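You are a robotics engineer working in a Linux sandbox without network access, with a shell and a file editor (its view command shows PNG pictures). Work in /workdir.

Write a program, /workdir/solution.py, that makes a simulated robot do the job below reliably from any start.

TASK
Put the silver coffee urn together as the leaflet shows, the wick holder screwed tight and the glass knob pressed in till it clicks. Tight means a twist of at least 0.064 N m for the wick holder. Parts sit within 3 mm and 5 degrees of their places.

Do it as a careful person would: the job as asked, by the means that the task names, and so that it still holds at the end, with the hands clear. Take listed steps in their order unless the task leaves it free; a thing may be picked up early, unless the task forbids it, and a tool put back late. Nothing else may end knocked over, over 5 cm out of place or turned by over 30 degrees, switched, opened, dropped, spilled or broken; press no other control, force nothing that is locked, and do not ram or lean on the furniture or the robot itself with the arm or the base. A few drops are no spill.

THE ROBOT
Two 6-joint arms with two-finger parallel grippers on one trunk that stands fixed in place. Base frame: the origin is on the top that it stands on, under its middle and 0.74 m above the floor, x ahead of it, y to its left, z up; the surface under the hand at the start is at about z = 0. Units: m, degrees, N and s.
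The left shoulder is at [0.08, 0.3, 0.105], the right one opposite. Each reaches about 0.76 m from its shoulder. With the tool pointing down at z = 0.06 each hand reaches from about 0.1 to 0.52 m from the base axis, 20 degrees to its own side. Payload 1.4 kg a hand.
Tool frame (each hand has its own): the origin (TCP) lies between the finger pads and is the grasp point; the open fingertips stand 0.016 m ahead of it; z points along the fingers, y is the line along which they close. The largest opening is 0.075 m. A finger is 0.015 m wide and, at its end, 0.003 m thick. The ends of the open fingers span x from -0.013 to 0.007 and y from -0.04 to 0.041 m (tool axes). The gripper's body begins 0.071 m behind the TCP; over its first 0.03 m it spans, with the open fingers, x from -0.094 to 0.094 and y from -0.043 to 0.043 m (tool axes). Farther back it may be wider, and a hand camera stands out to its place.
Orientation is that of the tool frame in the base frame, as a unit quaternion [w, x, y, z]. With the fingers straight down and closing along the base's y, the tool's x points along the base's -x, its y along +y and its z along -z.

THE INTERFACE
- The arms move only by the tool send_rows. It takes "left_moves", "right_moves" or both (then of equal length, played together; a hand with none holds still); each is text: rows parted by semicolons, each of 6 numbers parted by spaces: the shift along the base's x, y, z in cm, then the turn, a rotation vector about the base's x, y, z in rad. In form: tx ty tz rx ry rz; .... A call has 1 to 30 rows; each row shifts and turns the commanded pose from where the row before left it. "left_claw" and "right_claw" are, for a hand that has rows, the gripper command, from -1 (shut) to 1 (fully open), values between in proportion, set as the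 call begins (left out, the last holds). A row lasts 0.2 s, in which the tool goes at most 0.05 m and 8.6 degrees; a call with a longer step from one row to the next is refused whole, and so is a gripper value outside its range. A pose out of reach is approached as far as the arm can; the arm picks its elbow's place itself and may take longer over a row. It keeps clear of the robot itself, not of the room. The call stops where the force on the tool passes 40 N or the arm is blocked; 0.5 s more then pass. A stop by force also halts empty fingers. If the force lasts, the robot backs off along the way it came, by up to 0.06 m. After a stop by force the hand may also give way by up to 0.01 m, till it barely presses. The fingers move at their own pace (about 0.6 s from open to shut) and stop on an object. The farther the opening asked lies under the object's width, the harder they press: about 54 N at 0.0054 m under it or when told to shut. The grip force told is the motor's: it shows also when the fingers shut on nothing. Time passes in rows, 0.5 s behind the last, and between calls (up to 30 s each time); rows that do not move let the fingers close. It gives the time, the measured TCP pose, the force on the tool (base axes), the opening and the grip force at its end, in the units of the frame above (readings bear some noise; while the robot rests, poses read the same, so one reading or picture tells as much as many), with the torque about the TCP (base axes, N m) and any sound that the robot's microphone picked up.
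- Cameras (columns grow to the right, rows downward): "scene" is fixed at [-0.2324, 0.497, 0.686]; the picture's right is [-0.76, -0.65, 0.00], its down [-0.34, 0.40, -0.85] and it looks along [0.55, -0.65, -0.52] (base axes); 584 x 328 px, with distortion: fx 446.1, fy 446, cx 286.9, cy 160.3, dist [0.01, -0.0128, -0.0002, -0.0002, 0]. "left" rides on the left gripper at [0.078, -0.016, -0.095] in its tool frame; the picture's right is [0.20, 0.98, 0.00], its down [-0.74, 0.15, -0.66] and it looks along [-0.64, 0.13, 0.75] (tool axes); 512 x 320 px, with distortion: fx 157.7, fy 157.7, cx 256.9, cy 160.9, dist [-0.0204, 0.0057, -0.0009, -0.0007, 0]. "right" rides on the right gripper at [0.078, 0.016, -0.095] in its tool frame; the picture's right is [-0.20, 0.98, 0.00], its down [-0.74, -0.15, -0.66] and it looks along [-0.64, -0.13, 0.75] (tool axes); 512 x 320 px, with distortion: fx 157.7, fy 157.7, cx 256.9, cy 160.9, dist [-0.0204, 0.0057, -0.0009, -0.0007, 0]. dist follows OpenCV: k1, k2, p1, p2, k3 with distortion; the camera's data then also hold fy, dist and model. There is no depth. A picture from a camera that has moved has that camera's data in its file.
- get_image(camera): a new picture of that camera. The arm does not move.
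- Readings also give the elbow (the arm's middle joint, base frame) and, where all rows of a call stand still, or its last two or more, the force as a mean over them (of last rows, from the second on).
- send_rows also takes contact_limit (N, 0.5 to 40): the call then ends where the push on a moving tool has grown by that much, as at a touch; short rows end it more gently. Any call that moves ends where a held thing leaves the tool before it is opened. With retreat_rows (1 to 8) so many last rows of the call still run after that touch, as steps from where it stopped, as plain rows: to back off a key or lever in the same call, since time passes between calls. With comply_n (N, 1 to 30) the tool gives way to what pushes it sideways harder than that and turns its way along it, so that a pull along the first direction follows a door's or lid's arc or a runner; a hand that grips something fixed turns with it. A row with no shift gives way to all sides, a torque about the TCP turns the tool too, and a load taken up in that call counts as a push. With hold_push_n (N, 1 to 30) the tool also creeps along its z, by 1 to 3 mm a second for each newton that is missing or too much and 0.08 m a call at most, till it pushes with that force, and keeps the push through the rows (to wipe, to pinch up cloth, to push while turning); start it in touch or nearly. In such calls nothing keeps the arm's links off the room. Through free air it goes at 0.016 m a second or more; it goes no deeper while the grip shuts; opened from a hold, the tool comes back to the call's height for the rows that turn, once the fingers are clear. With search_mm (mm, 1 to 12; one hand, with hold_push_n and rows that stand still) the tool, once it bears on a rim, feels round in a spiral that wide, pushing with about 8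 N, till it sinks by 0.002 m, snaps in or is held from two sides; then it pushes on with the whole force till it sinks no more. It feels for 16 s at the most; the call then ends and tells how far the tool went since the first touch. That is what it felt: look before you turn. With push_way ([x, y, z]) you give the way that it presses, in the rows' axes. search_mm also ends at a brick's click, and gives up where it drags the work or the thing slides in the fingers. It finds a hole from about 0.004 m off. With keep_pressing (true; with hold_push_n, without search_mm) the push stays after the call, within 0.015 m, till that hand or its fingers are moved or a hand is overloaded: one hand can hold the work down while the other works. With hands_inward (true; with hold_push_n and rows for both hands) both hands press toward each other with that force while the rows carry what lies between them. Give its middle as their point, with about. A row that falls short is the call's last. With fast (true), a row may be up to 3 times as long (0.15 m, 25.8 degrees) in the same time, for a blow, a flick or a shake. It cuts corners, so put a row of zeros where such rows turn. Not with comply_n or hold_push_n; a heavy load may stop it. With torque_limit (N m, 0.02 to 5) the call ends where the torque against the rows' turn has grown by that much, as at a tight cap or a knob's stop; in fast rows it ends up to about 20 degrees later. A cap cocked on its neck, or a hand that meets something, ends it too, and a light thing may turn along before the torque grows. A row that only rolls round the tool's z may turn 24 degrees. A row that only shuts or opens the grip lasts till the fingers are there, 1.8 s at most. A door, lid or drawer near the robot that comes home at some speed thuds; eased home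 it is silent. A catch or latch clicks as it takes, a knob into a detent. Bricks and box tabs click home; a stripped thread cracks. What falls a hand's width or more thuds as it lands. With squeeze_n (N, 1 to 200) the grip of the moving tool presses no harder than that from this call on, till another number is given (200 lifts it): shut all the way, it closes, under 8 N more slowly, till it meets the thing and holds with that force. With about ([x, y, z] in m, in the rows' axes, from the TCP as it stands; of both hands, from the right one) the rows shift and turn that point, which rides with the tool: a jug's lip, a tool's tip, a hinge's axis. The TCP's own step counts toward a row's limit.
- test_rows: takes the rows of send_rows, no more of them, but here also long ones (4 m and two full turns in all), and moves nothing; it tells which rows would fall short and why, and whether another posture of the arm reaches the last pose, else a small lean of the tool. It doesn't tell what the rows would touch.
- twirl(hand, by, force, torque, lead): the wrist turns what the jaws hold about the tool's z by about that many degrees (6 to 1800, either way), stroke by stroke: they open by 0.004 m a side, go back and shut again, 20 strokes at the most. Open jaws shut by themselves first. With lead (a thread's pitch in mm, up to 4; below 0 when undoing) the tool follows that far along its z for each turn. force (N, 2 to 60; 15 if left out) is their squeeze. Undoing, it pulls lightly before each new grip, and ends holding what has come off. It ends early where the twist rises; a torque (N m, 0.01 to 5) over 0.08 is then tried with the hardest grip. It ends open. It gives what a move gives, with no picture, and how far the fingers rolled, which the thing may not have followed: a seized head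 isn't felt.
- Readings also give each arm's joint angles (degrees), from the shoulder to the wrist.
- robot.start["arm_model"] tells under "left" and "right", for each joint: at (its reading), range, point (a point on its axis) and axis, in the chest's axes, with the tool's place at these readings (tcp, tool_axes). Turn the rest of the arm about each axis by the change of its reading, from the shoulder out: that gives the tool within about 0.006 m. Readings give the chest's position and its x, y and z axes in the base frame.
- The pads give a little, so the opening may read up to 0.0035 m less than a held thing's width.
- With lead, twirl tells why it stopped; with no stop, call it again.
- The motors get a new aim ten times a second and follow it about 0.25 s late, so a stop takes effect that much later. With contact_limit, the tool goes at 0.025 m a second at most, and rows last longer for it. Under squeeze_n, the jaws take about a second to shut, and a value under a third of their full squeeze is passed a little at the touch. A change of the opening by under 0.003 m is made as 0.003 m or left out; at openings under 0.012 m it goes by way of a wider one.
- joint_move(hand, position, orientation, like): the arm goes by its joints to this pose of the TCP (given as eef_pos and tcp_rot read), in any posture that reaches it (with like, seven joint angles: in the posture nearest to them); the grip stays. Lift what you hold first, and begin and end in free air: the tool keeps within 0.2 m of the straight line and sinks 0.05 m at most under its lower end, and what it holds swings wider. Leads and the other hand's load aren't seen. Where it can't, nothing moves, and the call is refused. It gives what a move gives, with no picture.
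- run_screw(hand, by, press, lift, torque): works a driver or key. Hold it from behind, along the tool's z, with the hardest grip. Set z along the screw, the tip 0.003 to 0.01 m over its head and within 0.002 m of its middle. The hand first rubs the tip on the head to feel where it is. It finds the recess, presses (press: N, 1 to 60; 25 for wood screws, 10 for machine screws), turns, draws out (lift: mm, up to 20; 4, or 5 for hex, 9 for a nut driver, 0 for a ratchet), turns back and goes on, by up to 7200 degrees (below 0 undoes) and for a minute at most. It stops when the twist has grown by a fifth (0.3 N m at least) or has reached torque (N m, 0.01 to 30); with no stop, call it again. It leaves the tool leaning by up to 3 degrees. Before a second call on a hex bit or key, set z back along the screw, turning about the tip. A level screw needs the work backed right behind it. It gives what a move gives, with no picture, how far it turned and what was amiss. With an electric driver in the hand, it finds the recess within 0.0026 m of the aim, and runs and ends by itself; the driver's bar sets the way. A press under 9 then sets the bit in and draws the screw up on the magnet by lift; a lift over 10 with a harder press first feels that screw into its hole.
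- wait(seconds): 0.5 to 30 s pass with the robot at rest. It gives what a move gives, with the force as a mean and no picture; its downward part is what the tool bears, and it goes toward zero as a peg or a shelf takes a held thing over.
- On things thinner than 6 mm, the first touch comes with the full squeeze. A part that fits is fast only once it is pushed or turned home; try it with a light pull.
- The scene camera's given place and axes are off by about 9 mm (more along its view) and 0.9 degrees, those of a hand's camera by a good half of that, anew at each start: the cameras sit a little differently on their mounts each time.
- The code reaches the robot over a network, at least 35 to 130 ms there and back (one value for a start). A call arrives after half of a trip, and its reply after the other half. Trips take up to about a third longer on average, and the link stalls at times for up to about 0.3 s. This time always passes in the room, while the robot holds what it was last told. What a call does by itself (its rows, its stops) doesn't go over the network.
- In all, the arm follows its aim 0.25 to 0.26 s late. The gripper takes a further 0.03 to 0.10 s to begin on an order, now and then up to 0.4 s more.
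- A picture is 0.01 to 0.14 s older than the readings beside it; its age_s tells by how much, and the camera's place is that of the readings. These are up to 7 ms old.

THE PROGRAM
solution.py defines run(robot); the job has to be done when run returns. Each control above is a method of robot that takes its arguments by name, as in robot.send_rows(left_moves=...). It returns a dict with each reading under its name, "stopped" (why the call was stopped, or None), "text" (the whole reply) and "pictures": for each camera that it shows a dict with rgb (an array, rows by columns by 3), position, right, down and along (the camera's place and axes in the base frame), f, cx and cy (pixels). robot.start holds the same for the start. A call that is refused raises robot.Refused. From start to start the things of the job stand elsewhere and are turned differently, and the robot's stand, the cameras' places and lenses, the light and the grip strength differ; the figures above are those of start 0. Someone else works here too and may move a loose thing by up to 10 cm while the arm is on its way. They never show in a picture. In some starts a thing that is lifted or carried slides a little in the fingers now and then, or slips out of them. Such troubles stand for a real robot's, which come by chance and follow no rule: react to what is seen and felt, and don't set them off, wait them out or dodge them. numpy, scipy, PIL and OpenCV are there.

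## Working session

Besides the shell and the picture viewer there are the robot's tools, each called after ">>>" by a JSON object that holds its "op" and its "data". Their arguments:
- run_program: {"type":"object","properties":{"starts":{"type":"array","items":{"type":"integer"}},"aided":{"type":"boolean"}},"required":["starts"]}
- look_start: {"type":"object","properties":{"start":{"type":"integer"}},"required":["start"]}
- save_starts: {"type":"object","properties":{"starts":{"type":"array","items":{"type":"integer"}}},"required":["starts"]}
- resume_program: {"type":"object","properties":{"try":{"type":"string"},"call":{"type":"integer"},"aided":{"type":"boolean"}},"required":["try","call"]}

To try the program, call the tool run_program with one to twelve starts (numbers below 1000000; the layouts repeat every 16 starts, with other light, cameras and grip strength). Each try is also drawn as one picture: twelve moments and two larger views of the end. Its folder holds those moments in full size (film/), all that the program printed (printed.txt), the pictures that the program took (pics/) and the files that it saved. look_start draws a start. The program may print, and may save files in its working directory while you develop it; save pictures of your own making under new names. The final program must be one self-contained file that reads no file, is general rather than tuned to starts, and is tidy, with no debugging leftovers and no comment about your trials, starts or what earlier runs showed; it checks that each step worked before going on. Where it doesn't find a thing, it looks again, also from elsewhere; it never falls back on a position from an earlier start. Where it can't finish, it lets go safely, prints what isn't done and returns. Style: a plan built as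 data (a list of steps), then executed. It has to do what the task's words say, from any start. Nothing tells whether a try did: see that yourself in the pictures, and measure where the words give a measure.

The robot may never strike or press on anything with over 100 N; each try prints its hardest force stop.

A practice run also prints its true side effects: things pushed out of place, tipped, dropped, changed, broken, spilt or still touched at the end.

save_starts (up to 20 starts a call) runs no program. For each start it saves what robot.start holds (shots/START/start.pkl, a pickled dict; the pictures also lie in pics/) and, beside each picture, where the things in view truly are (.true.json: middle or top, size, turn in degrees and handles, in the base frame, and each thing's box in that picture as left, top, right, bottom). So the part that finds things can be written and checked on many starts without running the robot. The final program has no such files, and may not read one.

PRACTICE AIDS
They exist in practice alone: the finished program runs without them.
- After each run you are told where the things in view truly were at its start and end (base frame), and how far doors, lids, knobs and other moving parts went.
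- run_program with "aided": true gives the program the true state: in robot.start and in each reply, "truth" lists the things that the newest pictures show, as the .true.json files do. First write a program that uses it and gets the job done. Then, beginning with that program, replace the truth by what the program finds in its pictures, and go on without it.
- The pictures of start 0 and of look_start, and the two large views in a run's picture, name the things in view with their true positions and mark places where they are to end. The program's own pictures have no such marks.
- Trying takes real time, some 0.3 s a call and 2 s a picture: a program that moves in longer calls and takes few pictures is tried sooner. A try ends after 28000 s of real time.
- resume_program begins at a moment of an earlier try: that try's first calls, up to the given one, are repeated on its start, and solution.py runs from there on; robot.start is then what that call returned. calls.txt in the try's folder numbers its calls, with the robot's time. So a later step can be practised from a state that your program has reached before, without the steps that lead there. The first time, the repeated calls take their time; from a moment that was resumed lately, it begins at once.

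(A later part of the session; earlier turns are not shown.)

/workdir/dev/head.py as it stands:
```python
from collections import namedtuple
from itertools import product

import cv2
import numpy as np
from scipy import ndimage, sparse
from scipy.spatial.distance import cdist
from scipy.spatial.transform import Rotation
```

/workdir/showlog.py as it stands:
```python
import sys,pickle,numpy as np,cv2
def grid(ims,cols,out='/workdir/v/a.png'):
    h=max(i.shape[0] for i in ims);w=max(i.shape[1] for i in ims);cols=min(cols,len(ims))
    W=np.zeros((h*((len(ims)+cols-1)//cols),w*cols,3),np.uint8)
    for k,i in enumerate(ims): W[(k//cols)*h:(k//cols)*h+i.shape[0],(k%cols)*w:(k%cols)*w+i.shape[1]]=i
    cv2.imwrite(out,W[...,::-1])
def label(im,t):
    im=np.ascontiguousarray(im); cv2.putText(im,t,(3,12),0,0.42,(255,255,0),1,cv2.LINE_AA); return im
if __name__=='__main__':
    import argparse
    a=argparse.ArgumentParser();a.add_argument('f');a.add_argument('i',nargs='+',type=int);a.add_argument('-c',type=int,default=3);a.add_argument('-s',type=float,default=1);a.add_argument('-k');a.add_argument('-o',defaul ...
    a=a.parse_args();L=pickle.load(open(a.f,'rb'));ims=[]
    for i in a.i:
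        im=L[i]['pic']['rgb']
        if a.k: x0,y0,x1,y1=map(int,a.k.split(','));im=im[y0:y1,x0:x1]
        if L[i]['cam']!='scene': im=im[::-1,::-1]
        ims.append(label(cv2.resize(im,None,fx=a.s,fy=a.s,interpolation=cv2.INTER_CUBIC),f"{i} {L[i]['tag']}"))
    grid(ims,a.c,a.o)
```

>>> {"op": "run_program", "data": {"starts": [32,37,38,41], "aided": true}}

```text
start 32: the program ran to its end; ended at 706 s after 377 calls; force stops 0; side effects: none; picture: runs/019_start32/film.png
truly, at the start (base frame, m): urn plinth middle [0.275, -0.305, 0.007], turned -84.0 degrees; spirit burner middle [0.354, -0.181, 0.023], turned 178.0 degrees; urn stand middle [0.229, -0.038, 0.039], turned -82.0 degrees; urn pot middle [0.338, -0.06, 0.052], turned -172.0 degrees; pump stem middle [0.317, -0.656, 0.053], turned 57.0 degrees; coffee basket middle [0.206, -0.429, 0.024], turned -108.0 degrees; spreader plate middle [0.196, -0.568, 0.014], turned -47.0 degrees; urn lid middle [0.355, -0.485, 0.025], turned -90.0 degrees; wick holder middle [0.286, -0.202, 0.019], turned -72.0 degrees; glass knob middle [0.291, -0.571, 0.022], turned 28.0 degrees; red napkin middle [0.315, 0.264, 0.022], its own corners [[0.302, 0.245, 0.001], [0.382, 0.198, 0.009], [0.361, 0.274, 0.041], [0.213, 0.362, 0.001]], 22% lying open; gallery rail middle [0.57, 0.316, 0.021], turned 0.0 degrees; gallery rail middle [0.57, 0.273, 0.021], turned 0.0 degrees; gallery rail middle [0.57, 0.359, 0.021], turned 0.0 degrees; gallery rail middle [0.57, 0.23, 0.021], turned 0.0 degrees; basket board middle [0.305, -0.545, 0.004], turned -90.0 degrees
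truly, at the end (base frame, m): urn plinth middle [0.275, -0.305, 0.007], turned -84.0 degrees; spirit burner middle [0.276, -0.306, 0.023], turned -151.0 degrees; urn stand middle [0.275, -0.305, 0.039], turned -149.0 degrees; urn pot middle [0.29, -0.297, 0.107], turned 119.0 degrees; pump stem middle [0.276, -0.305, 0.112], turned 111.0 degrees; coffee basket middle [0.206, -0.429, 0.024], turned -108.0 degrees; spreader plate middle [0.196, -0.568, 0.014], turned -47.0 degrees; urn lid middle [0.355, -0.485, 0.025], turned -90.0 degrees; wick holder middle [0.276, -0.306, 0.04], turned -131.0 degrees; glass knob middle [0.291, -0.571, 0.022], turned 28.0 degrees; basket board middle [0.305, -0.545, 0.004], turned -90.0 degrees; red napkin middle [0.315, 0.264, 0.022], its own corners [[0.302, 0.245, 0.001], [0.382, 0.198, 0.009], [0.361, 0.274, 0.041], [0.213, 0.362, 0.001]], 22% lying open; gallery rail middle [0.57, 0.359, 0.021], turned 0.0 degrees; gallery rail middle [0.57, 0.316, 0.021], turned 0.0 degrees; gallery rail middle [0.57, 0.273, 0.021], turned 0.0 degrees; pot board middle [0.286, -0.088, 0.004], turned -82.0 degrees
the wick holder is tight: 0.14 N m after 780 degrees
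place basket: the fingers have missed the basket
place basket: the fingers have missed the basket
place basket: the fingers have missed the basket
place basket: the fingers have missed the basket
place basket: the fingers have missed the basket
place basket: the fingers have missed the basket

start 37: the program ran to its end; ended at 1011 s after 540 calls; force stops 0; side effects: urn knob is still touched; picture: runs/019_start37/film.png
truly, at the start (base frame, m): urn plinth middle [0.238, 0.077, 0.007], turned 38.0 degrees; spirit burner middle [0.188, 0.22, 0.022], turned 54.0 degrees; urn stand middle [0.201, 0.385, 0.039], turned 110.0 degrees; urn pot middle [0.35, 0.338, 0.052], turned -178.0 degrees; pump stem middle [0.376, -0.194, 0.053], turned -76.0 degrees; coffee basket middle [0.243, -0.078, 0.024], turned -91.0 degrees; spreader plate middle [0.192, -0.164, 0.014], turned -123.0 degrees; urn lid middle [0.353, -0.094, 0.025], turned -91.0 degrees; wick holder middle [0.374, 0.236, 0.019], turned -31.0 degrees; glass knob middle [0.297, -0.217, 0.022], turned 38.0 degrees; pot board middle [0.296, 0.314, 0.004], turned -88.0 degrees; folded t-shirt middle [0.565, -0.36, 0.031], turned 91.0 degrees; basket board middle [0.302, -0.154, 0.004], turned -91.0 degrees; folded t-shirt middle [0.555, -0.364, 0.01], turned 89.0 degrees; sailboat t-shirt middle [0.296, -0.497, 0.032], its own corners (two of the hem, then the upper outer ends) [[0.3, -0.576, 0.001], [0.292, -0.504, 0.001], [0.394, -0.448, 0.001], [0.219, -0.552, 0.001]], the middle of its top edge [0.318, -0.413, 0.005], 21% lying open; napkin holder middle [0.558, 0.47, 0.011], turned -90.0 degrees
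truly, at the end (base frame, m): urn plinth middle [0.24, 0.078, 0.007], turned 38.0 degrees; spirit burner middle [0.24, 0.077, 0.023], turned -44.0 degrees; urn stand middle [0.24, 0.077, 0.039], turned 35.0 degrees; urn pot middle [0.254, 0.085, 0.107], turned 123.0 degrees; spreader plate middle [0.241, 0.077, 0.148], turned -77.0 degrees; urn lid middle [0.24, 0.076, 0.162], turned -69.0 degrees; wick holder middle [0.24, 0.077, 0.04], turned -38.0 degrees; glass knob middle [0.239, -0.08, 0.039], turned 57.0 degrees; basket board middle [0.302, -0.154, 0.004], turned -91.0 degrees; pot board middle [0.296, 0.314, 0.004], turned -88.0 degrees; urn leaflet middle [0.543, 0.051, 0.133], turned -88.0 degrees; red napkin middle [0.315, 0.664, 0.022], its own corners [[0.302, 0.645, 0.001], [0.382, 0.598, 0.009], [0.361, 0.674, 0.041], [0.213, 0.762, 0.001]], 22% lying open; napkin holder middle [0.558, 0.47, 0.011], turned -90.0 degrees; sailboat t-shirt middle [0.296, -0.497, 0.032], its own corners (two of the hem, then the upper outer ends) [[0.3, -0.576, 0.001], [0.292, -0.504, 0.001], [0.394, -0.448, 0.001], [0.219, -0.552, 0.001]], the middle of its top edge [0.318, -0.413, 0.005], 21% lying open; folded t-shirt middle [0.565, -0.36, 0.031], turned 91.0 degrees; folded t-shirt middle [0.555, -0.364, 0.01], turned 89.0 degrees
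the wick holder is tight: 0.16 N m after 780 degrees
place pot: the left arm was stopped: stopped in row 6 (left hand): the held thing left the tool; the commanded pose is now the measured one
place knob: the right hand can't set the knob down
place knob: the knob doesn't sit right
place knob: the left hand can't set the knob down
place knob: the left hand can't set the knob down
place knob: the right hand can't set the knob down
place knob: the right hand can't set the knob down

start 38: the program ran to its end; ended at 804 s after 439 calls; force stops 0; side effects: none; picture: runs/019_start38/film.png
truly, at the start (base frame, m): urn plinth middle [0.286, 0.085, 0.007], turned 18.0 degrees; spirit burner middle [0.224, 0.217, 0.023], turned -178.0 degrees; urn stand middle [0.252, 0.369, 0.039], turned -89.0 degrees; urn pot middle [0.358, 0.334, 0.052], turned -179.0 degrees; pump stem middle [0.329, -0.22, 0.053], turned 47.0 degrees; coffee basket middle [0.248, -0.042, 0.024], turned 97.0 degrees; spreader plate middle [0.228, -0.23, 0.015], turned -154.0 degrees; urn lid middle [0.355, -0.085, 0.025], turned -90.0 degrees; wick holder middle [0.309, 0.234, 0.019], turned -89.0 degrees; glass knob middle [0.43, -0.177, 0.014], turned -91.0 degrees; pot board middle [0.303, 0.312, 0.004], turned -89.0 degrees; folded t-shirt middle [0.565, -0.36, 0.031], turned 91.0 degrees; folded t-shirt middle [0.555, -0.364, 0.01], turned 89.0 degrees; basket board middle [0.305, -0.145, 0.004], turned -90.0 degrees; sailboat t-shirt middle [0.296, -0.497, 0.032], its own corners (two of the hem, then the upper outer ends) [[0.3, -0.576, 0.001], [0.292, -0.504, 0.001], [0.394, -0.448, 0.001], [0.219, -0.552, 0.001]], the middle of its top edge [0.318, -0.413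, 0.005], 21% lying open; napkin holder middle [0.558, 0.47, 0.011], turned -90.0 degrees
truly, at the end (base frame, m): urn plinth middle [0.286, 0.085, 0.007], turned 18.0 degrees; spirit burner middle [0.286, 0.084, 0.023], turned 121.0 degrees; urn stand middle [0.287, 0.085, 0.039], turned -146.0 degrees; urn pot middle [0.301, 0.092, 0.107], turned 119.0 degrees; pump stem middle [0.287, 0.084, 0.112], turned 86.0 degrees; coffee basket middle [0.288, 0.085, 0.125], turned 92.0 degrees; urn lid middle [0.286, 0.085, 0.162], turned -63.0 degrees; wick holder middle [0.286, 0.084, 0.04], turned -154.0 degrees; glass knob middle [0.43, -0.177, 0.014], turned -91.0 degrees; basket board middle [0.305, -0.145, 0.004], turned -90.0 degrees; pot board middle [0.303, 0.312, 0.004], turned -89.0 degrees; folded t-shirt middle [0.565, -0.36, 0.031], turned 91.0 degrees; folded t-shirt middle [0.555, -0.364, 0.01], turned 89.0 degrees; urn leaflet middle [0.565, 0.086, 0.133], turned -88.0 degrees; sailboat t-shirt middle [0.296, -0.497, 0.032], its own corners (two of the hem, then the upper outer ends) [[0.3, -0.576, 0.001], [0.292, -0.504, 0.001], [0.394, -0.448, 0.001], [0.219, -0.552, 0.001]], the middle of its top edge [0.318, -0.413, 0.005], 21% lying open; red napkin middle [0.315, 0.664, 0.022], its own corners [[0.302, 0.645, 0.001], [0.382, 0.598, 0.009], [0.361, 0.674, 0.041], [0.213, 0.762, 0.001]], 22% lying open
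the wick holder is tight: 0.17 N m after 780 degrees
place knob: there is no way to take the knob
place knob: there is no way to take the knob
place knob: there is no way to take the knob
place knob: there is no way to take the knob
place knob: there is no way to take the knob
place knob: there is no way to take the knob

start 41: the program ran to its end; ended at 994 s after 544 calls; force stops 0; side effects: urn knob is still touched; picture: runs/019_start41/film.png
truly, at the start (base frame, m): urn plinth middle [0.221, 0.087, 0.007], turned 144.0 degrees; spirit burner middle [0.248, 0.282, 0.023], turned -19.0 degrees; urn stand middle [0.19, 0.433, 0.036], turned -34.0 degrees; urn pot middle [0.36, 0.336, 0.052], turned -180.0 degrees; pump stem middle [0.328, -0.176, 0.053], turned 2.0 degrees; coffee basket middle [0.194, -0.06, 0.023], turned -46.0 degrees; spreader plate middle [0.337, -0.255, 0.015], turned -39.0 degrees; urn lid middle [0.355, -0.085, 0.025], turned -90.0 degrees; wick holder middle [0.306, 0.206, 0.019], turned 91.0 degrees; glass knob middle [0.258, -0.262, 0.022], turned -178.0 degrees; pot board middle [0.305, 0.315, 0.004], turned -90.0 degrees; folded t-shirt middle [0.565, -0.36, 0.031], turned 91.0 degrees; folded t-shirt middle [0.555, -0.364, 0.01], turned 89.0 degrees; basket board middle [0.305, -0.145, 0.004], turned -90.0 degrees; sailboat t-shirt middle [0.296, -0.497, 0.032], its own corners (two of the hem, then the upper outer ends) [[0.3, -0.576, 0.001], [0.292, -0.504, 0.001], [0.394, -0.448, 0.001], [0.219, -0.552, 0.001]], the middle of its top edge [0.318, -0.413, 0.005], 21% lying open; napkin holder middle [0.558, 0.47, 0.011], turned -90.0 degrees
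truly, at the end (base frame, m): spirit burner middle [0.22, 0.087, 0.023], turned -76.0 degrees; urn pot middle [0.234, 0.094, 0.107], turned 114.0 degrees; urn lid middle [0.218, 0.087, 0.162], turned -62.0 degrees; glass knob middle [0.216, 0.087, 0.211], turned -83.0 degrees; sailboat t-shirt middle [0.296, -0.497, 0.032], its own corners (two of the hem, then the upper outer ends) [[0.3, -0.576, 0.001], [0.292, -0.504, 0.001], [0.394, -0.448, 0.001], [0.219, -0.552, 0.001]], the middle of its top edge [0.318, -0.413, 0.005], 21% lying open; basket board middle [0.305, -0.145, 0.004], turned -90.0 degrees; pot board middle [0.305, 0.315, 0.004], turned -90.0 degrees; folded t-shirt middle [0.565, -0.36, 0.031], turned 91.0 degrees; folded t-shirt middle [0.555, -0.364, 0.01], turned 89.0 degrees; urn leaflet middle [0.562, -0.016, 0.133], turned -87.0 degrees
the wick holder is tight: 0.17 N m after 800 degrees
place knob: the right hand can't set the knob down
place knob: the knob doesn't sit right
place knob: the left hand can't set the knob down
place knob: the left hand can't set the knob down
place knob: the knob doesn't sit right
place knob: the left hand can't set the knob down
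```

```bash
cd /workdir && for s in 32 37 38 41; do echo == $s; grep -n -e TROUBLE -e '!!' -e CHECKPOINT runs/019_start$s/log.txt | cut -c1-150 | grep -v brought | head -40; done; cat dev/kin.py | head -160
```

```text
== 32
22:[82 83s] CHECKPOINT survey
40:[115 175s] CHECKPOINT place burner
78:[174 318s] CHECKPOINT place wick holder
89:[221 415s] CHECKPOINT screw wick holder
107:[252 477s] CHECKPOINT place stand
126:[280 531s] CHECKPOINT place pot
144:[312 596s] CHECKPOINT place stem
147:[319 610s]  !! None {'right hand out of reach, approached as far as the arm can': "row 5 (row 5: the arm would meet the robot's body; short by 0.0
149:[321 610s]  !! None {'right hand out of reach, approached as far as the arm can': "row 1 (row 1: the arm would meet the robot's body; short by 0.0
150:[322 612s] TROUBLE place basket the fingers have missed the basket
152:[323 612s] CHECKPOINT trouble
156:[334 632s] TROUBLE place basket the fingers have missed the basket
158:[335 632s] CHECKPOINT trouble
162:[346 652s] TROUBLE place basket the fingers have missed the basket
164:[347 652s] CHECKPOINT trouble
168:[356 670s] TROUBLE place basket the fingers have missed the basket
170:[357 670s] CHECKPOINT trouble
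174:[366 688s] TROUBLE place basket the fingers have missed the basket
176:[367 688s] CHECKPOINT trouble
180:[376 706s] TROUBLE place basket the fingers have missed the basket
182:[377 706s] CHECKPOINT trouble
== 37
22:[76 70s] CHECKPOINT survey
42:[110 153s] CHECKPOINT place burner
59:[139 207s] CHECKPOINT place wick holder
70:[187 308s] CHECKPOINT screw wick holder
88:[217 370s] CHECKPOINT place stand
94:[230 396s]  !! stopped in row 6 (left hand): the held thing left the tool; the commanded pose is now the measured one {} 
95:[230 396s] TROUBLE place pot the left arm was stopped: stopped in row 6 (left hand): the held thing left the tool; the commanded pose is now the me
97:[231 396s] CHECKPOINT trouble
117:[270 465s] CHECKPOINT place pot
134:[301 528s] CHECKPOINT place stem
156:[335 596s] CHECKPOINT place basket
175:[368 659s] CHECKPOINT place spreader
193:[399 718s] CHECKPOINT place lid
198:[410 741s] TROUBLE place knob the right hand can't set the knob down
200:[411 741s] CHECKPOINT trouble
214:[436 791s]  !! None {'right hand out of reach, approached as far as the arm can': 'row 1 (row 1: joint 4 at its end (1 is at the shoulder); short 
224:[454 834s] TROUBLE place knob the knob doesn't sit right
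226:[455 834s] CHECKPOINT trouble
232:[468 865s] TROUBLE place knob the left hand can't set the knob down
234:[469 865s] CHECKPOINT trouble
244:[494 912s] TROUBLE place knob the left hand can't set the knob down
246:[495 912s] CHECKPOINT trouble
255:[518 969s] TROUBLE place knob the right hand can't set the knob down
257:[519 969s] CHECKPOINT trouble
266:[539 1011s] TROUBLE place knob the right hand can't set the knob down
268:[540 1011s] CHECKPOINT trouble
== 38
22:[76 70s] CHECKPOINT survey
40:[105 144s] CHECKPOINT place burner
78:[159 272s] CHECKPOINT place wick holder
89:[208 376s] CHECKPOINT screw wick holder
107:[244 452s] CHECKPOINT place stand
126:[272 503s] CHECKPOINT place pot
144:[309 577s] CHECKPOINT place stem
165:[347 654s] CHECKPOINT place basket
184:[379 720s] CHECKPOINT place spreader
202:[407 768s] CHECKPOINT place lid
204:[412 778s] TROUBLE place knob there is no way to take the knob
206:[413 778s] CHECKPOINT trouble
208:[417 782s] TROUBLE place knob there is no way to take the knob
210:[418 782s] CHECKPOINT trouble
212:[423 788s] TROUBLE place knob there is no way to take the knob
214:[424 788s] CHECKPOINT trouble
216:[428 793s] TROUBLE place knob there is no way to take the knob
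218:[429 793s] CHECKPOINT trouble
220:[433 798s] TROUBLE place knob there is no way to take the knob
222:[434 798s] CHECKPOINT trouble
224:[438 803s] TROUBLE place knob there is no way to take the knob
226:[439 803s] CHECKPOINT trouble
== 41
22:[76 68s] CHECKPOINT survey
40:[103 135s] CHECKPOINT place burner
58:[132 188s] CHECKPOINT place wick holder
69:[181 290s] CHECKPOINT screw wick holder
87:[212 354s] CHECKPOINT place stand
106:[240 406s] CHECKPOINT place pot
124:[273 472s] CHECKPOINT place stem
145:[309 545s] CHECKPOINT place basket
164:[343 611s] CHECKPOINT place spreader
182:[371 659s] CHECKPOINT place lid
187:[382 679s] TROUBLE place knob the right hand can't set the knob down
189:[383 679s] CHECKPOINT trouble
221:[450 810s] TROUBLE place knob the knob doesn't sit right
223:[451 810s] CHECKPOINT trouble
229:[464 838s] TROUBLE place knob the left hand can't set the knob down
231:[465 838s] CHECKPOINT trouble
239:[486 880s] TROUBLE place knob the left hand can't set the knob down
241:[487 880s] CHECKPOINT trouble
263:[530 972s] TROUBLE place knob the knob doesn't sit right
265:[531 972s] CHECKPOINT trouble
271:[543 994s] TROUBLE place knob the left hand can't set the knob down
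273:[544 994s] CHECKPOINT trouble
from head import *  #DEV

# ---------------------------------------------------------------- geometry
UP = np.array([0.0, 0.0, 1.0])
FINGERS_DOWN = np.diag([-1.0, 1.0, -1.0])


def rot(axis, degrees):
    c, s = np.cos(np.radians(degrees)), np.sin(np.radians(degrees))
    if axis == "x":
        return np.array([[1, 0, 0], [0, c, -s], [0, s, c]])
    if axis == "y":
        return np.array([[c, 0, s], [0, 1, 0], [-s, 0, c]])
    return np.array([[c, -s, 0], [s, c, 0], [0, 0, 1]])


def from_rotvec(v):
    return Rotation.from_rotvec(v).as_matrix()


def to_rotvec(m):
    return Rotation.from_matrix(m).as_rotvec()


def unit(v):
    v = np.asarray(v, float)
    return v / np.linalg.norm(v)


def frame(rotation=None, origin=(0.0, 0.0, 0.0)):
    t = np.eye(4)
    if rotation is not None:
        t[:3, :3] = rotation
    t[:3, 3] = origin
    return t


def inverse(t):
    return frame(t[:3, :3].T, -t[:3, :3].T @ t[:3, 3])


def apply(t, points):
    return np.asarray(points) @ t[:3, :3].T + t[:3, 3]


def wrap(degrees):
    return (degrees + 180.0) % 360.0 - 180.0


def lifted(pose, height):
    return frame(None, height * UP) @ pose


def slant(a, b=np.eye(4)):
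    """Degrees between the z axes of two poses."""
    return float(np.degrees(np.arccos(np.clip(a[:3, 2] @ b[:3, 2], -1, 1))))


def levelled(pose, up=UP):
    """The pose tipped about its origin until its z axis points up."""
    axis = np.cross(pose[:3, 2], up)
    angle = np.arctan2(np.linalg.norm(axis), pose[:3, 2] @ up)
    return frame(from_rotvec(angle * unit(axis + 1e-12 * pose[:3, 0])) @ pose[:3, :3], pose[:3, 3])


def tool_axes(heading, pitch=0.0):
    """Fingers down, then raised by pitch toward the heading; the jaws close level."""
    return rot("z", heading) @ rot("y", -pitch) @ FINGERS_DOWN


# -------------------------------------------------------------- kinematics
SIDE = {"left": 1.0, "right": -1.0}
UPPER_ARM, FOREARM, WRIST_DROP = 0.264, np.array([0.245, 0.0, 0.06]), 0.074
WRIST_TO_TCP = np.array([-0.044, 0.0, -0.1663])
JOINT_RANGE = np.array([[-148, 148], [-88, 118], [2, 175], [-88, 88], [-88, 88], [-118, 118]], float)


def arm_base(hand):
    return np.array([0.06, 0.3 * SIDE[hand], 0.105])


def joints_of(reading, hand):
    a, s = reading[hand + "_joint angles"], SIDE[hand]
    return np.array([-s * a[0], a[1], a[3], a[4], s * (a[5] - 90.0), s * a[6]])


def links(hand, q):
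    """Frames of shoulder, elbow, wrist pitch, wrist yaw, roll and tool."""
    shoulder = frame(rot("z", q[0]), arm_base(hand)) @ frame(rot("y", q[1]), (0.02, 0, 0))
    elbow = shoulder @ frame(rot("y", q[2] - 90), (0, 0, UPPER_ARM))
    pitch = elbow @ frame(rot("y", q[3] - 90), FOREARM)
    yaw = pitch @ frame(rot("x", q[4]), (0, 0, -WRIST_DROP))
    roll = yaw @ frame(rot("z", q[5]))
    return shoulder, elbow, pitch, yaw, roll, roll @ frame(FINGERS_DOWN, WRIST_TO_TCP)


def forward(hand, q):
    return links(hand, q)[-1]


def solve_joints(hand, tool):
    """Joint angles for a tool pose, or None where the arm is too short."""
    roll = tool[:3, :3] @ FINGERS_DOWN
    wrist = tool[:3, 3] - roll @ WRIST_TO_TCP - arm_base(hand)
    heading = np.degrees(np.arctan2(wrist[1], wrist[0]))
    local = rot("z", -heading) @ roll
    lean = np.degrees(np.arctan2(local[0, 2], local[2, 2]))
    side = -np.degrees(np.arcsin(np.clip(local[1, 2], -1, 1)))
    spin = np.degrees(np.arctan2(local[1, 0], local[1, 1]))
    x, _, z = rot("z", -heading) @ wrist + WRIST_DROP * rot("y", lean)[:, 2] - (0.02, 0, 0)
    fore, span = np.linalg.norm(FOREARM), np.hypot(x, z)
    if not abs(UPPER_ARM - fore) + 0.02 < span < UPPER_ARM + fore - 0.004:
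        return None
    shoulder = np.degrees(np.arctan2(x, z) - np.arccos((UPPER_ARM**2 + span**2 - fore**2) / (2 * UPPER_ARM * span)))
    bend = np.degrees(np.arccos((span**2 - UPPER_ARM**2 - fore**2) / (2 * UPPER_ARM * fore)))
    elbow = bend + np.degrees(np.arctan2(FOREARM[2], FOREARM[0]))
    return np.array([heading, shoulder, elbow, lean - shoulder - elbow + 180, side, spin])


def tool_reading(reading, hand):
    w, x, y, z = reading[hand + "_tcp_rot"]
    return frame(Rotation.from_quat([x, y, z, w]).as_matrix(), reading[hand + "_eef_pos"])


def jacobian(hand, q, point):
    """Shift of a point on the hand (m) and turn of the hand (rad) for each degree of each joint."""
    shoulder, elbow, pitch, yaw, roll, _ = links(hand, q)
    origins = np.array([arm_base(hand)] + [f[:3, 3] for f in (shoulder, elbow, pitch, yaw, roll)])
    axes = np.array([UP, shoulder[:3, 1], elbow[:3, 1], pitch[:3, 1], yaw[:3, 0], roll[:3, 2]])
    return np.radians(np.vstack([np.cross(axes, point - origins).T, axes.T]))


def gravity_torques(hand, q, load):
    """Rough torque (N m) of the links' weight, and of a held load (kg, place in the tool frame), at each joint."""
    shoulder, elbow, pitch, yaw, roll, tool = links(hand, q)
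    masses = [(1.2, apply(shoulder, (0, 0, 0.132))), (1.0, apply(elbow, (0.12, 0, 0.05))),
              (0.4, apply(pitch, (0, 0, -0.05))), (0.35, apply(yaw, (0, 0, -0.02))),
              (0.6, apply(roll, (-0.02, 0, -0.08))), (load[0], apply(tool, load[1]))]
    torques = np.zeros(6)
    for i, (mass, place) in enumerate(masses):
        torques[:i + 2] += np.degrees(-9.81 * mass * jacobian(hand, q, place)[2, :i + 2])
    return torques


def pose_gap(a, b):
    """Shift and rotation vector, in base axes, that take pose b to pose a."""
    return np.r_[a[:3, 3] - b[:3, 3], to_rotvec(a[:3, :3] @ b[:3, :3].T)]


def motor_angles(reading, hand):
    """Joint angles, sharpened by the finer reading of the tool's pose."""
    q = joints_of(reading, hand)
    tool = forward(hand, q)
    weight = np.repeat([1 / 0.00012, 1 / 0.001], 3)
    j = jacobian(hand, q, tool[:3, 3]) * weight[:, None]
    gap = pose_gap(tool_reading(reading, hand), tool) * weight
    return q + np.linalg.solve(j.T @ j + np.eye(6) / 0.045**2, j.T @ gap)
```

View /workdir/runs/019_start37/film.png

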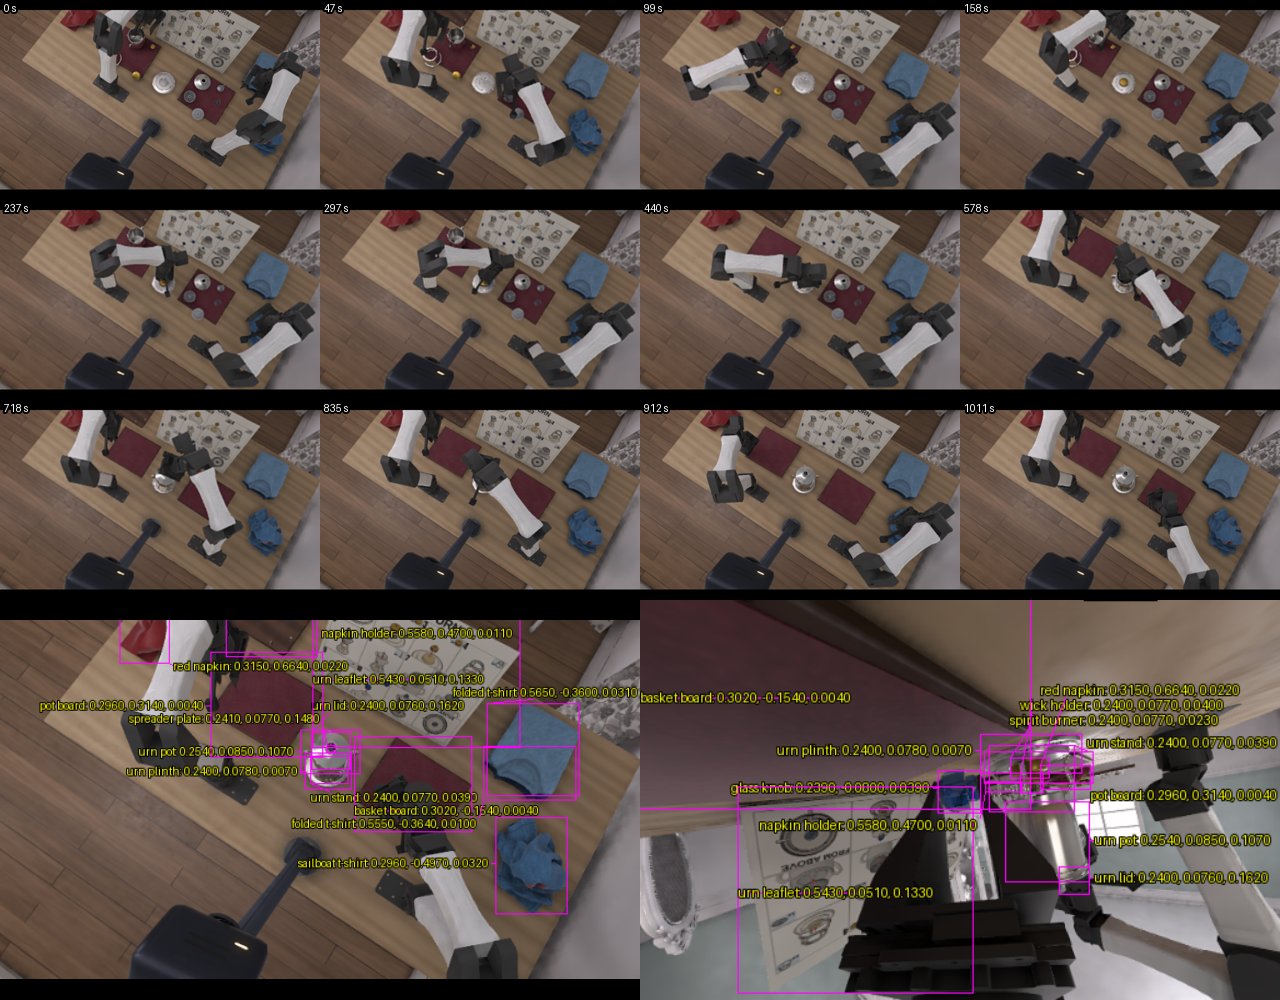

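```bash
cd /workdir; sed -n 193,268p runs/019_start37/log.txt | grep -v -e '^\[[0-9]* [0-9]*s\]  *gap' -e CHECKPOINT | cut -c1-260
```

```text
[403 726s] inspect knob score 0.50 [51. 39.] at [ 300.7 -216.5 5.3] tilt 7.4 moved [ 1.1 -2.3 -0.5] [-9.8 -8.4 -7.7] true@403 [ 297. -217. 22.] yaw 38.0 tilt 0
[403 726s] grasp knob right [ 19. -10.1 135.7 37.5 10.9 46.6] pitch 25
[406 735s] hover knob score 0.41 [41.] at [ 300.9 -216.2 5.5] tilt 7.3 moved [0.3 0.3 0.2] [ 0.1 -0.1 0. ] true@406 [ 297. -217. 22.] yaw 38.0 tilt 0
[410 741s] held knob score 0.49 [49.] at [ 2.3 0.3 26.3] tilt 170.7 moved [-3. 0.3 1.1] [ -0.4 -15.8 0.1] 
[410 741s] TROUBLE place knob the right hand can't set the knob down
[411 741s]   true@411 [ 295. -218. 39.] yaw 37.0 tilt 0
[411 741s] placing knob 0.38 [ 51.2 8.6 116.3 46.4 3.2 18.1]
[422 762s] inspect knob score 0.46 [38. 45.] at [248.5 -66.9 9.1] tilt 42.1 moved [4.3 7.5 2. ] [ 33.7 -25.4 -2.8] true@422 [240. -79. 22.] yaw 40.0 tilt 0
[422 762s] grasp knob right [ 51.2 5.2 120.3 42.3 0.3 1.8] pitch 30
[425 768s] hover knob score 0.43 [43.] at [249.4 -67. 8.9] tilt 42.2 moved [ 0.8 -0.1 -0.2] [ 0. -0. -0.] true@425 [240. -79. 22.] yaw 40.0 tilt 0
[430 777s] held knob score 0.43 [43.] at [-10.1 0.1 30.4] tilt 150.3 moved [-1.1 0.1 6.2] [0. 0.5 0. ] 
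[430 777s] placing knob 1.89 [ 80.7 19. 75. 76.2 -28.3 109.9]
[433 786s] held knob score 0.43 [43.] at [-6.9 -0.9 31.1] tilt 159.9 moved [ 3.2 -1. 0.7] [0.1 9.6 0.1] 
[433 786s] base lid score 0.66 [66.] at [244.7 80.4 143.2] tilt 1.7 moved [-0.9 0.1 -0.1] [0.2 0.5 0. ] true@433 [240. 77. 162.] yaw -70.0 tilt 0
[435 790s] held knob score 0.38 [38.] at [-7.1 -0.3 35.1] tilt 159.7 moved [-0.2 0.6 4. ] [-0.3 -0.2 -0.1] 
[435 790s] base lid score 0.67 [67.] at [246. 79.8 143.1] tilt 1.4 moved [ 1.2 -0.6 -0.1] [0. 0.3 0. ] true@435 [240. 77. 162.] yaw -70.0 tilt 0
[436 791s]  !! None {'right hand out of reach, approached as far as the arm can': 'row 1 (row 1: joint 4 at its end (1 is at the shoulder); short by 0.004 m and 1.0 degrees)'} 
[446 820s] LEFT knob [0. 0. 0.] -9.4
[454 834s] inspect knob score 0.47 [48. 36.] at [246.6 75.8 169.7] tilt 11.5 moved [-1. -5.2 7.2] [-11.6 -3.5 0.9] true@454 [240. 76. 189.] yaw 163.0 tilt 39
[454 834s] SEAT knob [-1.2 -1.5 -1.7] tilt 12.1 true@454 [240. 76. 189.] yaw 163.0 tilt 39 | true@454 [241. 76. 162.] yaw -69.0 tilt 0
[454 834s] TROUBLE place knob the knob doesn't sit right
[455 834s]   true@455 [240. 76. 189.] yaw 163.0 tilt 39
[461 851s] inspect knob score 0.56 [54. 47.] at [250.9 72.4 172.8] tilt 27.3 moved [ 4.2 -3.4 3.1] [ -9.2 -14.5 -1.1] true@461 [240. 76. 189.] yaw 163.0 tilt 39
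[461 851s] SEAT knob [-0. -2.8 0.2] tilt 28.2 true@461 [240. 76. 189.] yaw 163.0 tilt 39 | true@461 [241. 76. 162.] yaw -69.0 tilt 0
[461 851s] grasp knob left [-48.9 -34. 126.1 36.1 -4.1 -10. ] pitch 25
[464 858s] hover knob score 0.56 [56.] at [250.9 73.3 172.7] tilt 27.3 moved [-0. 0.9 -0. ] [ 0. -0. 0.] true@464 [240. 76. 189.] yaw 163.0 tilt 39
[468 865s] held knob score 0.57 [57.] at [ 1.4 0.4 24.5] tilt 171.1 moved [-4.1 0.4 0.2] [ 0. -16.1 -0. ] 
[468 865s] TROUBLE place knob the left hand can't set the knob down
[469 865s]   true@469 [239. 75. 208.] yaw 164.0 tilt 37
[471 867s] placing knob 0.61 [ 32.6 -18.8 141.2 49.2 2.7 17.1]
[483 892s] inspect knob score 0.16 [19. 11.] at [191.5 391.8 13.4] tilt 91.4 moved [-13.1 4.2 7.1] [ 0.4 91.5 -0.4] true@483 [212. 415. 22.] yaw 96.0 tilt 90
[483 892s] search knob [0.42, 0.34, 0.27, 0.13, 0.17] 0.4 [213.1 421.2 5.8] 19.6
[487 898s] inspect knob score 0.47 [44. 40.] at [213.5 417.7 4.3] tilt 5.5 moved [ 0.3 -3.4 -1.5] [-15.1 -0.1 1.4] true@487 [212. 415. 22.] yaw 96.0 tilt 90
[487 898s] grasp knob left [ 35.6 -21.8 143.3 43.9 -7.5 -40.2] pitch 20
[490 906s] hover knob score 0.36 [36.] at [213.6 417.2 4.2] tilt 5.4 moved [ 0.2 -0.5 -0. ] [ 0. -0.2 -0. ] true@490 [212. 415. 22.] yaw 96.0 tilt 90
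[494 912s] held knob score 0.48 [48.] at [ 0.3 -0.4 25.2] tilt 175.5 moved [-3.5 -0.4 -0.2] [ 0.1 -15.4 -0. ] 
[494 912s] TROUBLE place knob the left hand can't set the knob down
[495 912s]   true@495 [210. 413. 39.] yaw 94.0 tilt 90
[495 912s] placing knob 0.46 [-63.2 40.8 70.2 64.6 0.3 3.3]
[509 948s] inspect knob score 0.44 [34. 45.] at [249.4 -72.7 5.7] tilt 21.6 moved [ 2.8 2.3 -0.7] [ 6.2 -20.6 -0.5] true@509 [240. -77. 22.] yaw 37.0 tilt 90
[509 948s] search knob [0.41, 0.38, 0.16, 0.09] 0.43 [249.1 -71.8 5.2] 21.5
[509 948s] grasp knob right [ 65.9 -14. 148.4 10.3 -32.9 -35.5] pitch 25
[512 958s] hover knob score 0.27 [27.] at [249.8 -72.6 6.1] tilt 21.6 moved [0.4 0.2 0.5] [ 0. -0. 0.] true@512 [240. -77. 22.] yaw 37.0 tilt 90
[518 969s] held knob score 0.31 [31.] at [ 3.3 -0.9 24.8] tilt 163.9 moved [-2.2 -0.9 0.5] [ 0.1 -9.1 -0. ] 
[518 969s] TROUBLE place knob the right hand can't set the knob down
[519 969s]   true@519 [240. -78. 40.] yaw 37.0 tilt 90
[519 969s] placing knob 0.62 [ 50.8 2.3 124. 37.7 -0.2 -0.6]
[530 991s] inspect knob score 0.44 [39. 42.] at [246.4 -69. 5.4] tilt 23.6 moved [-0.7 5. 0.2] [21.9 -8.5 -0.7] true@530 [240. -78. 22.] yaw 63.0 tilt 90
[530 991s] search knob [0.42, 0.27, 0.18, 0.15] 0.44 [243.5 -70.6 6.4] 15.9
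[530 991s] grasp knob right [ 43.1 -21.8 156.9 -1.7 14.9 8.6] pitch 25
[533 999s] hover knob score 0.32 [32.] at [246.3 -68.7 5.2] tilt 23.7 moved [-0.1 0.3 -0.2] [ 0. -0.1 -0. ] true@533 [240. -78. 22.] yaw 63.0 tilt 90
[539 1011s] held knob score 0.36 [36.] at [ 0.4 -0.7 24.8] tilt 172.5 moved [-4.4 -0.7 0.5] [ 0.1 -17.3 -0. ] 
[539 1011s] TROUBLE place knob the right hand can't set the knob down
[540 1011s]   true@540 [239. -80. 39.] yaw 57.0 tilt 93
```

```bash
cd /workdir && sed -n 144,156p runs/019_start32/log.txt | cut -c1-520; sed -n 88,104p runs/019_start37/log.txt | cut -c1-260; grep -E '^(22[2-9]|23[0-9]) ' runs/019_start37/moves.txt | cut -c1-230
```

```text
[312 596s] CHECKPOINT place stem
[317 605s] inspect basket score 0.55 [53. 53.] at [ 218.8 -424.6 8. ] tilt 1.2 moved [-0.6 0.6 -0.1] [ 1.4 0.9 -1.9] true@317 [ 206. -429. 24.] yaw -108.0 tilt 0
[317 605s] grasp basket right [-35.5 -24.1 143.4 39.8 -0.8 0.3] pitch 20
[319 610s]  !! None {'right hand out of reach, approached as far as the arm can': "row 5 (row 5: the arm would meet the robot's body; short by 0.004 m and 0.0 degrees)"} 
[320 610s] hover basket score 0.51 [51.] at [ 219.5 -424.5 7.4] tilt 1.1 moved [ 0.7 0.1 -0.6] [ 0.1 -0.2 0. ] true@320 [ 206. -429. 24.] yaw -108.0 tilt 0
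[321 610s]  !! None {'right hand out of reach, approached as far as the arm can': "row 1 (row 1: the arm would meet the robot's body; short by 0.004 m and 0.0 degrees)"} 
[322 612s] TROUBLE place basket the fingers have missed the basket
[323 612s]   true@323 [ 206. -429. 24.] yaw -108.0 tilt 0
[323 612s] CHECKPOINT trouble
[329 620s] inspect basket score 0.53 [49. 54.] at [ 220.9 -425.7 5.2] tilt 2.8 moved [ 1.4 -1.2 -2.2] [-0.8 -1.7 -4.1] true@329 [ 206. -429. 24.] yaw -108.0 tilt 0
[329 620s] grasp basket right [-35.4 -25.5 145.2 37.6 -1.8 -3.8] pitch 20
[332 627s] hover basket score 0.52 [52.] at [ 220.6 -425.5 6.2] tilt 1.7 moved [-0.3 0.3 1. ] [ 0.6 0.9 -0. ] true@332 [ 206. -429. 24.] yaw -108.0 tilt 0
[334 632s] TROUBLE place basket the fingers have missed the basket
[217 370s] CHECKPOINT place stand
[221 378s] inspect pot score 0.64 [67. 58.] at [354.8 323.2 3.1] tilt 0.8 moved [ 0.7 -0.3 -0.6] [-0.5 -0.3 0.1] true@221 [350. 338. 52.] yaw -178.0 tilt 0
[221 378s] grasp pot left [ 12.7 -2.7 115.7 47.8 -0.5 -1.1] pitch 20
[224 385s] hover pot score 0.58 [58.] at [353.9 323.1 3.2] tilt 1.4 moved [-0.9 -0.1 0.1] [ 0.3 0.7 -0. ] true@224 [350. 338. 52.] yaw -178.0 tilt 0
[229 393s] held pot score 0.33 [33.] at [ 22.9 -41.1 79.5] tilt 161.3 moved [-3.1 0.2 0.8] [-0.3 -1.1 0.1] 
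[229 393s] placing pot 0.0 [-41.2 -4.8 104.9 61.4 -1.7 -3.7]
[230 396s]  !! stopped in row 6 (left hand): the held thing left the tool; the commanded pose is now the measured one {} 
[230 396s] TROUBLE place pot the left arm was stopped: stopped in row 6 (left hand): the held thing left the tool; the commanded pose is now the measured one
[231 396s]   true@231 [368. 282. 62.] yaw 168.0 tilt 15
[231 396s] CHECKPOINT trouble
[239 403s] search pot [0.63, 0.49, 0.16, 0.15, 0.18] 0.63 [365. 283.5 3.9] 1.1
[243 411s] inspect pot score 0.67 [69. 63.] at [364.8 283.2 3.6] tilt 1.3 moved [-0.2 -0.2 -0.3] [-0.2 0.2 -0.2] true@243 [365. 297. 52.] yaw 168.0 tilt 0
[243 411s] grasp pot left [-10.6 -0.4 113.2 48.5 -0.8 -1.6] pitch 20
[246 418s] hover pot score 0.60 [60.] at [365.1 282.7 3.5] tilt 1.2 moved [ 0.3 -0.5 -0.1] [-0.1 -0.1 0. ] true@246 [365. 297. 52.] yaw 168.0 tilt 0
[250 424s] held pot score 0.40 [40.] at [24.3 39.8 78.7] tilt 161.4 moved [-2.6 -1.5 0.5] [ 1. -1.6 -0.4] 
[250 424s] placing pot 0.0 [-59.4 -4.4 104.8 61.3 2.6 3.1]
[253 428s] held pot score 0.37 [37.] at [24.2 39.8 78.8] tilt 161.0 moved [-0.1 0.1 0.2] [-0.3 0.4 0.1] 
222 left rows 10 {'left_claw': -0.5413333333333333} tcp [346.5 360.6 131.8] lag [ 0.6 -2.5  0.5] F [-1.6, -0.8, -1.5] T [-0.06, 0.05, -0.09] w 0.0159 0.1
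223 left rows 16 {} tcp [346.6 362.8 107.1] lag [ 0.8 -0.3  0.8] F [0.3, -0.3, -0.4] T [0.05, -0.02, 0.02] w 0.0159 0.0
225 left rows 14 {} tcp [346.  363.   87.8] lag [ 0.4 -0.6  0.9] F [-0.4, 0.0, -0.1] T [0.0, 0.03, 0.03] w 0.0159 0.0
226 left rows 11 {} tcp [345.2 363.2  86.3] lag [-0.1 -0.3  0.3] F [-0.1, 0.5, -0.4] T [0.0, 0.03, 0.02] w 0.0159 0.0
227 left rows 1 {'squeeze_n': 200, 'left_claw': -1.0} tcp [345.4 363.3  86.2] lag [ 0.1 -0.4  0.2] F [0.0, -0.1, 0.1] T [0.06, -0.04, -0.01] w 0.0044 50.0
228 left rows 3 {} tcp [344.5 363.1 102.4] lag [-5.8  0.2 -8.9] F [0.0, -0.5, -5.6] T [0.13, -0.05, 0.0] w 0.0044 50.6
230 left rows 6 {} tcp [357.6 246.4 177.3] lag [ 0.5  2.  -0.2] F [-0.8, 0.9, 0.4] T [-0.03, 0.02, -0.01] w 0.0 38.7
232 left rows 4 {'left_claw': 1.0} tcp [325.5 160.9 159.5] lag [0.1 0.9 0.2] F [-5.3, 3.1, -4.4] T [-0.06, -0.11, 0.06] w 0.0751 0.2
234 left rows 5 {'left_claw': 1.0} tcp [305.7 210.8 179.2] lag [ 1.2 -0.6  0.4] F [3.1, -2.4, 4.6] T [0.1, 0.05, 0.02] w 0.0751 0.0
236 left rows 5 {'left_claw': 1.0} tcp [359.3 297.4 153.8] lag [-0.7 -2.3 -0.5] F [-4.1, 0.0, -1.7] T [-0.03, -0.04, 0.06] w 0.0751 0.0
238 left rows 7 {'left_claw': 1.0} tcp [325.5 161.3 198.1] lag [ 0.2  1.3 -1.2] F [2.6, -2.4, 2.1] T [0.05, 0.08, 0.02] w 0.0751 0.1
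```

```bash
cd /workdir && grep -E '^(31[89]|32[0-3]|33[0-5]) ' runs/019_start32/moves.txt | cut -c1-200; cat ov.py; python3 ov.py runs/019_start37 400 540 6; ls *.py
```

```text
318 right rows 7 {'right_claw': -0.28} tcp [ 214.4 -423.    85.6] lag [-1.1 -0.6  0.4] F [2.1, -0.6, 1.1] T [0.04, 0.08, -0.11] w 0.0268 0.0
319 right rows 16 {} tcp [ 215.  -423.4   72.9] lag [-0.5 -1.  12.6] F [-0.3, -0.3, -0.2] T [0.03, 0.05, -0.06] w 0.0268 0.1
321 right rows 15 {} tcp [ 215.3 -422.9   72.8] lag [-1.2 -1.  33.3] F [0.1, -0.1, 1.1] T [0.01, 0.0, 0.02] w 0.0268 0.2
322 right rows 1 {'squeeze_n': 200, 'right_claw': -1.0} tcp [ 214.9 -422.7   71. ] lag [-1.6 -0.7 31.6] F [-0.5, 0.3, 0.8] T [0.0, 0.01, -0.04] w 0.0 41.6
330 right rows 9 {'right_claw': -0.28} tcp [ 216.9 -422.4  115.4] lag [-0.   0.2 33.2] F [1.1, -0.6, 2.8] T [0.04, 0.05, 0.07] w 0.027 0.1
331 right rows 16 {} tcp [ 217.1 -423.3   89.7] lag [-0.  -0.8 32.4] F [1.0, -2.2, 1.4] T [-0.04, -0.01, 0.02] w 0.027 0.1
333 right rows 14 {} tcp [ 216.5 -423.1   70. ] lag [-0.9 -0.6 31.8] F [-0.3, 0.2, -0.8] T [0.0, -0.03, -0.04] w 0.027 0.0
334 right rows 1 {'squeeze_n': 200, 'right_claw': -1.0} tcp [ 216.5 -423.1   69.9] lag [-0.8 -0.5 31.8] F [-0.2, 1.1, -0.8] T [-0.04, -0.02, 0.02] w 0.0 41.3
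import sys,glob,cv2
from showlog import grid
run=sys.argv[1]; lo,hi=(int(sys.argv[2]),int(sys.argv[3])) if len(sys.argv)>3 else (0,99999)
F=[f for f in sorted(glob.glob(run+'/ov/*.jpg')) if lo<=int(f.split('/')[-1][:4])<=hi]
grid([cv2.imread(f)[...,::-1] for f in F],int(sys.argv[4]) if len(sys.argv)>4 else 6); print(len(F))
32
fin.py
fin2.py
fitk.py
kfit.py
kin0.py
lv.py
mont.py
off.py
ov.py
plot.py
prof.py
rv.py
sfm.py
showlog.py
solution.py
t1.py
t10.py
t11.py
t12.py
t13.py
t14.py
t15.py
t16.py
t2.py
t20.py
t21.py
t22.py
t23.py
t3.py
t4.py
t5.py
t6.py
t7.py
t8.py
t9.py
tune.py
vis.py
```

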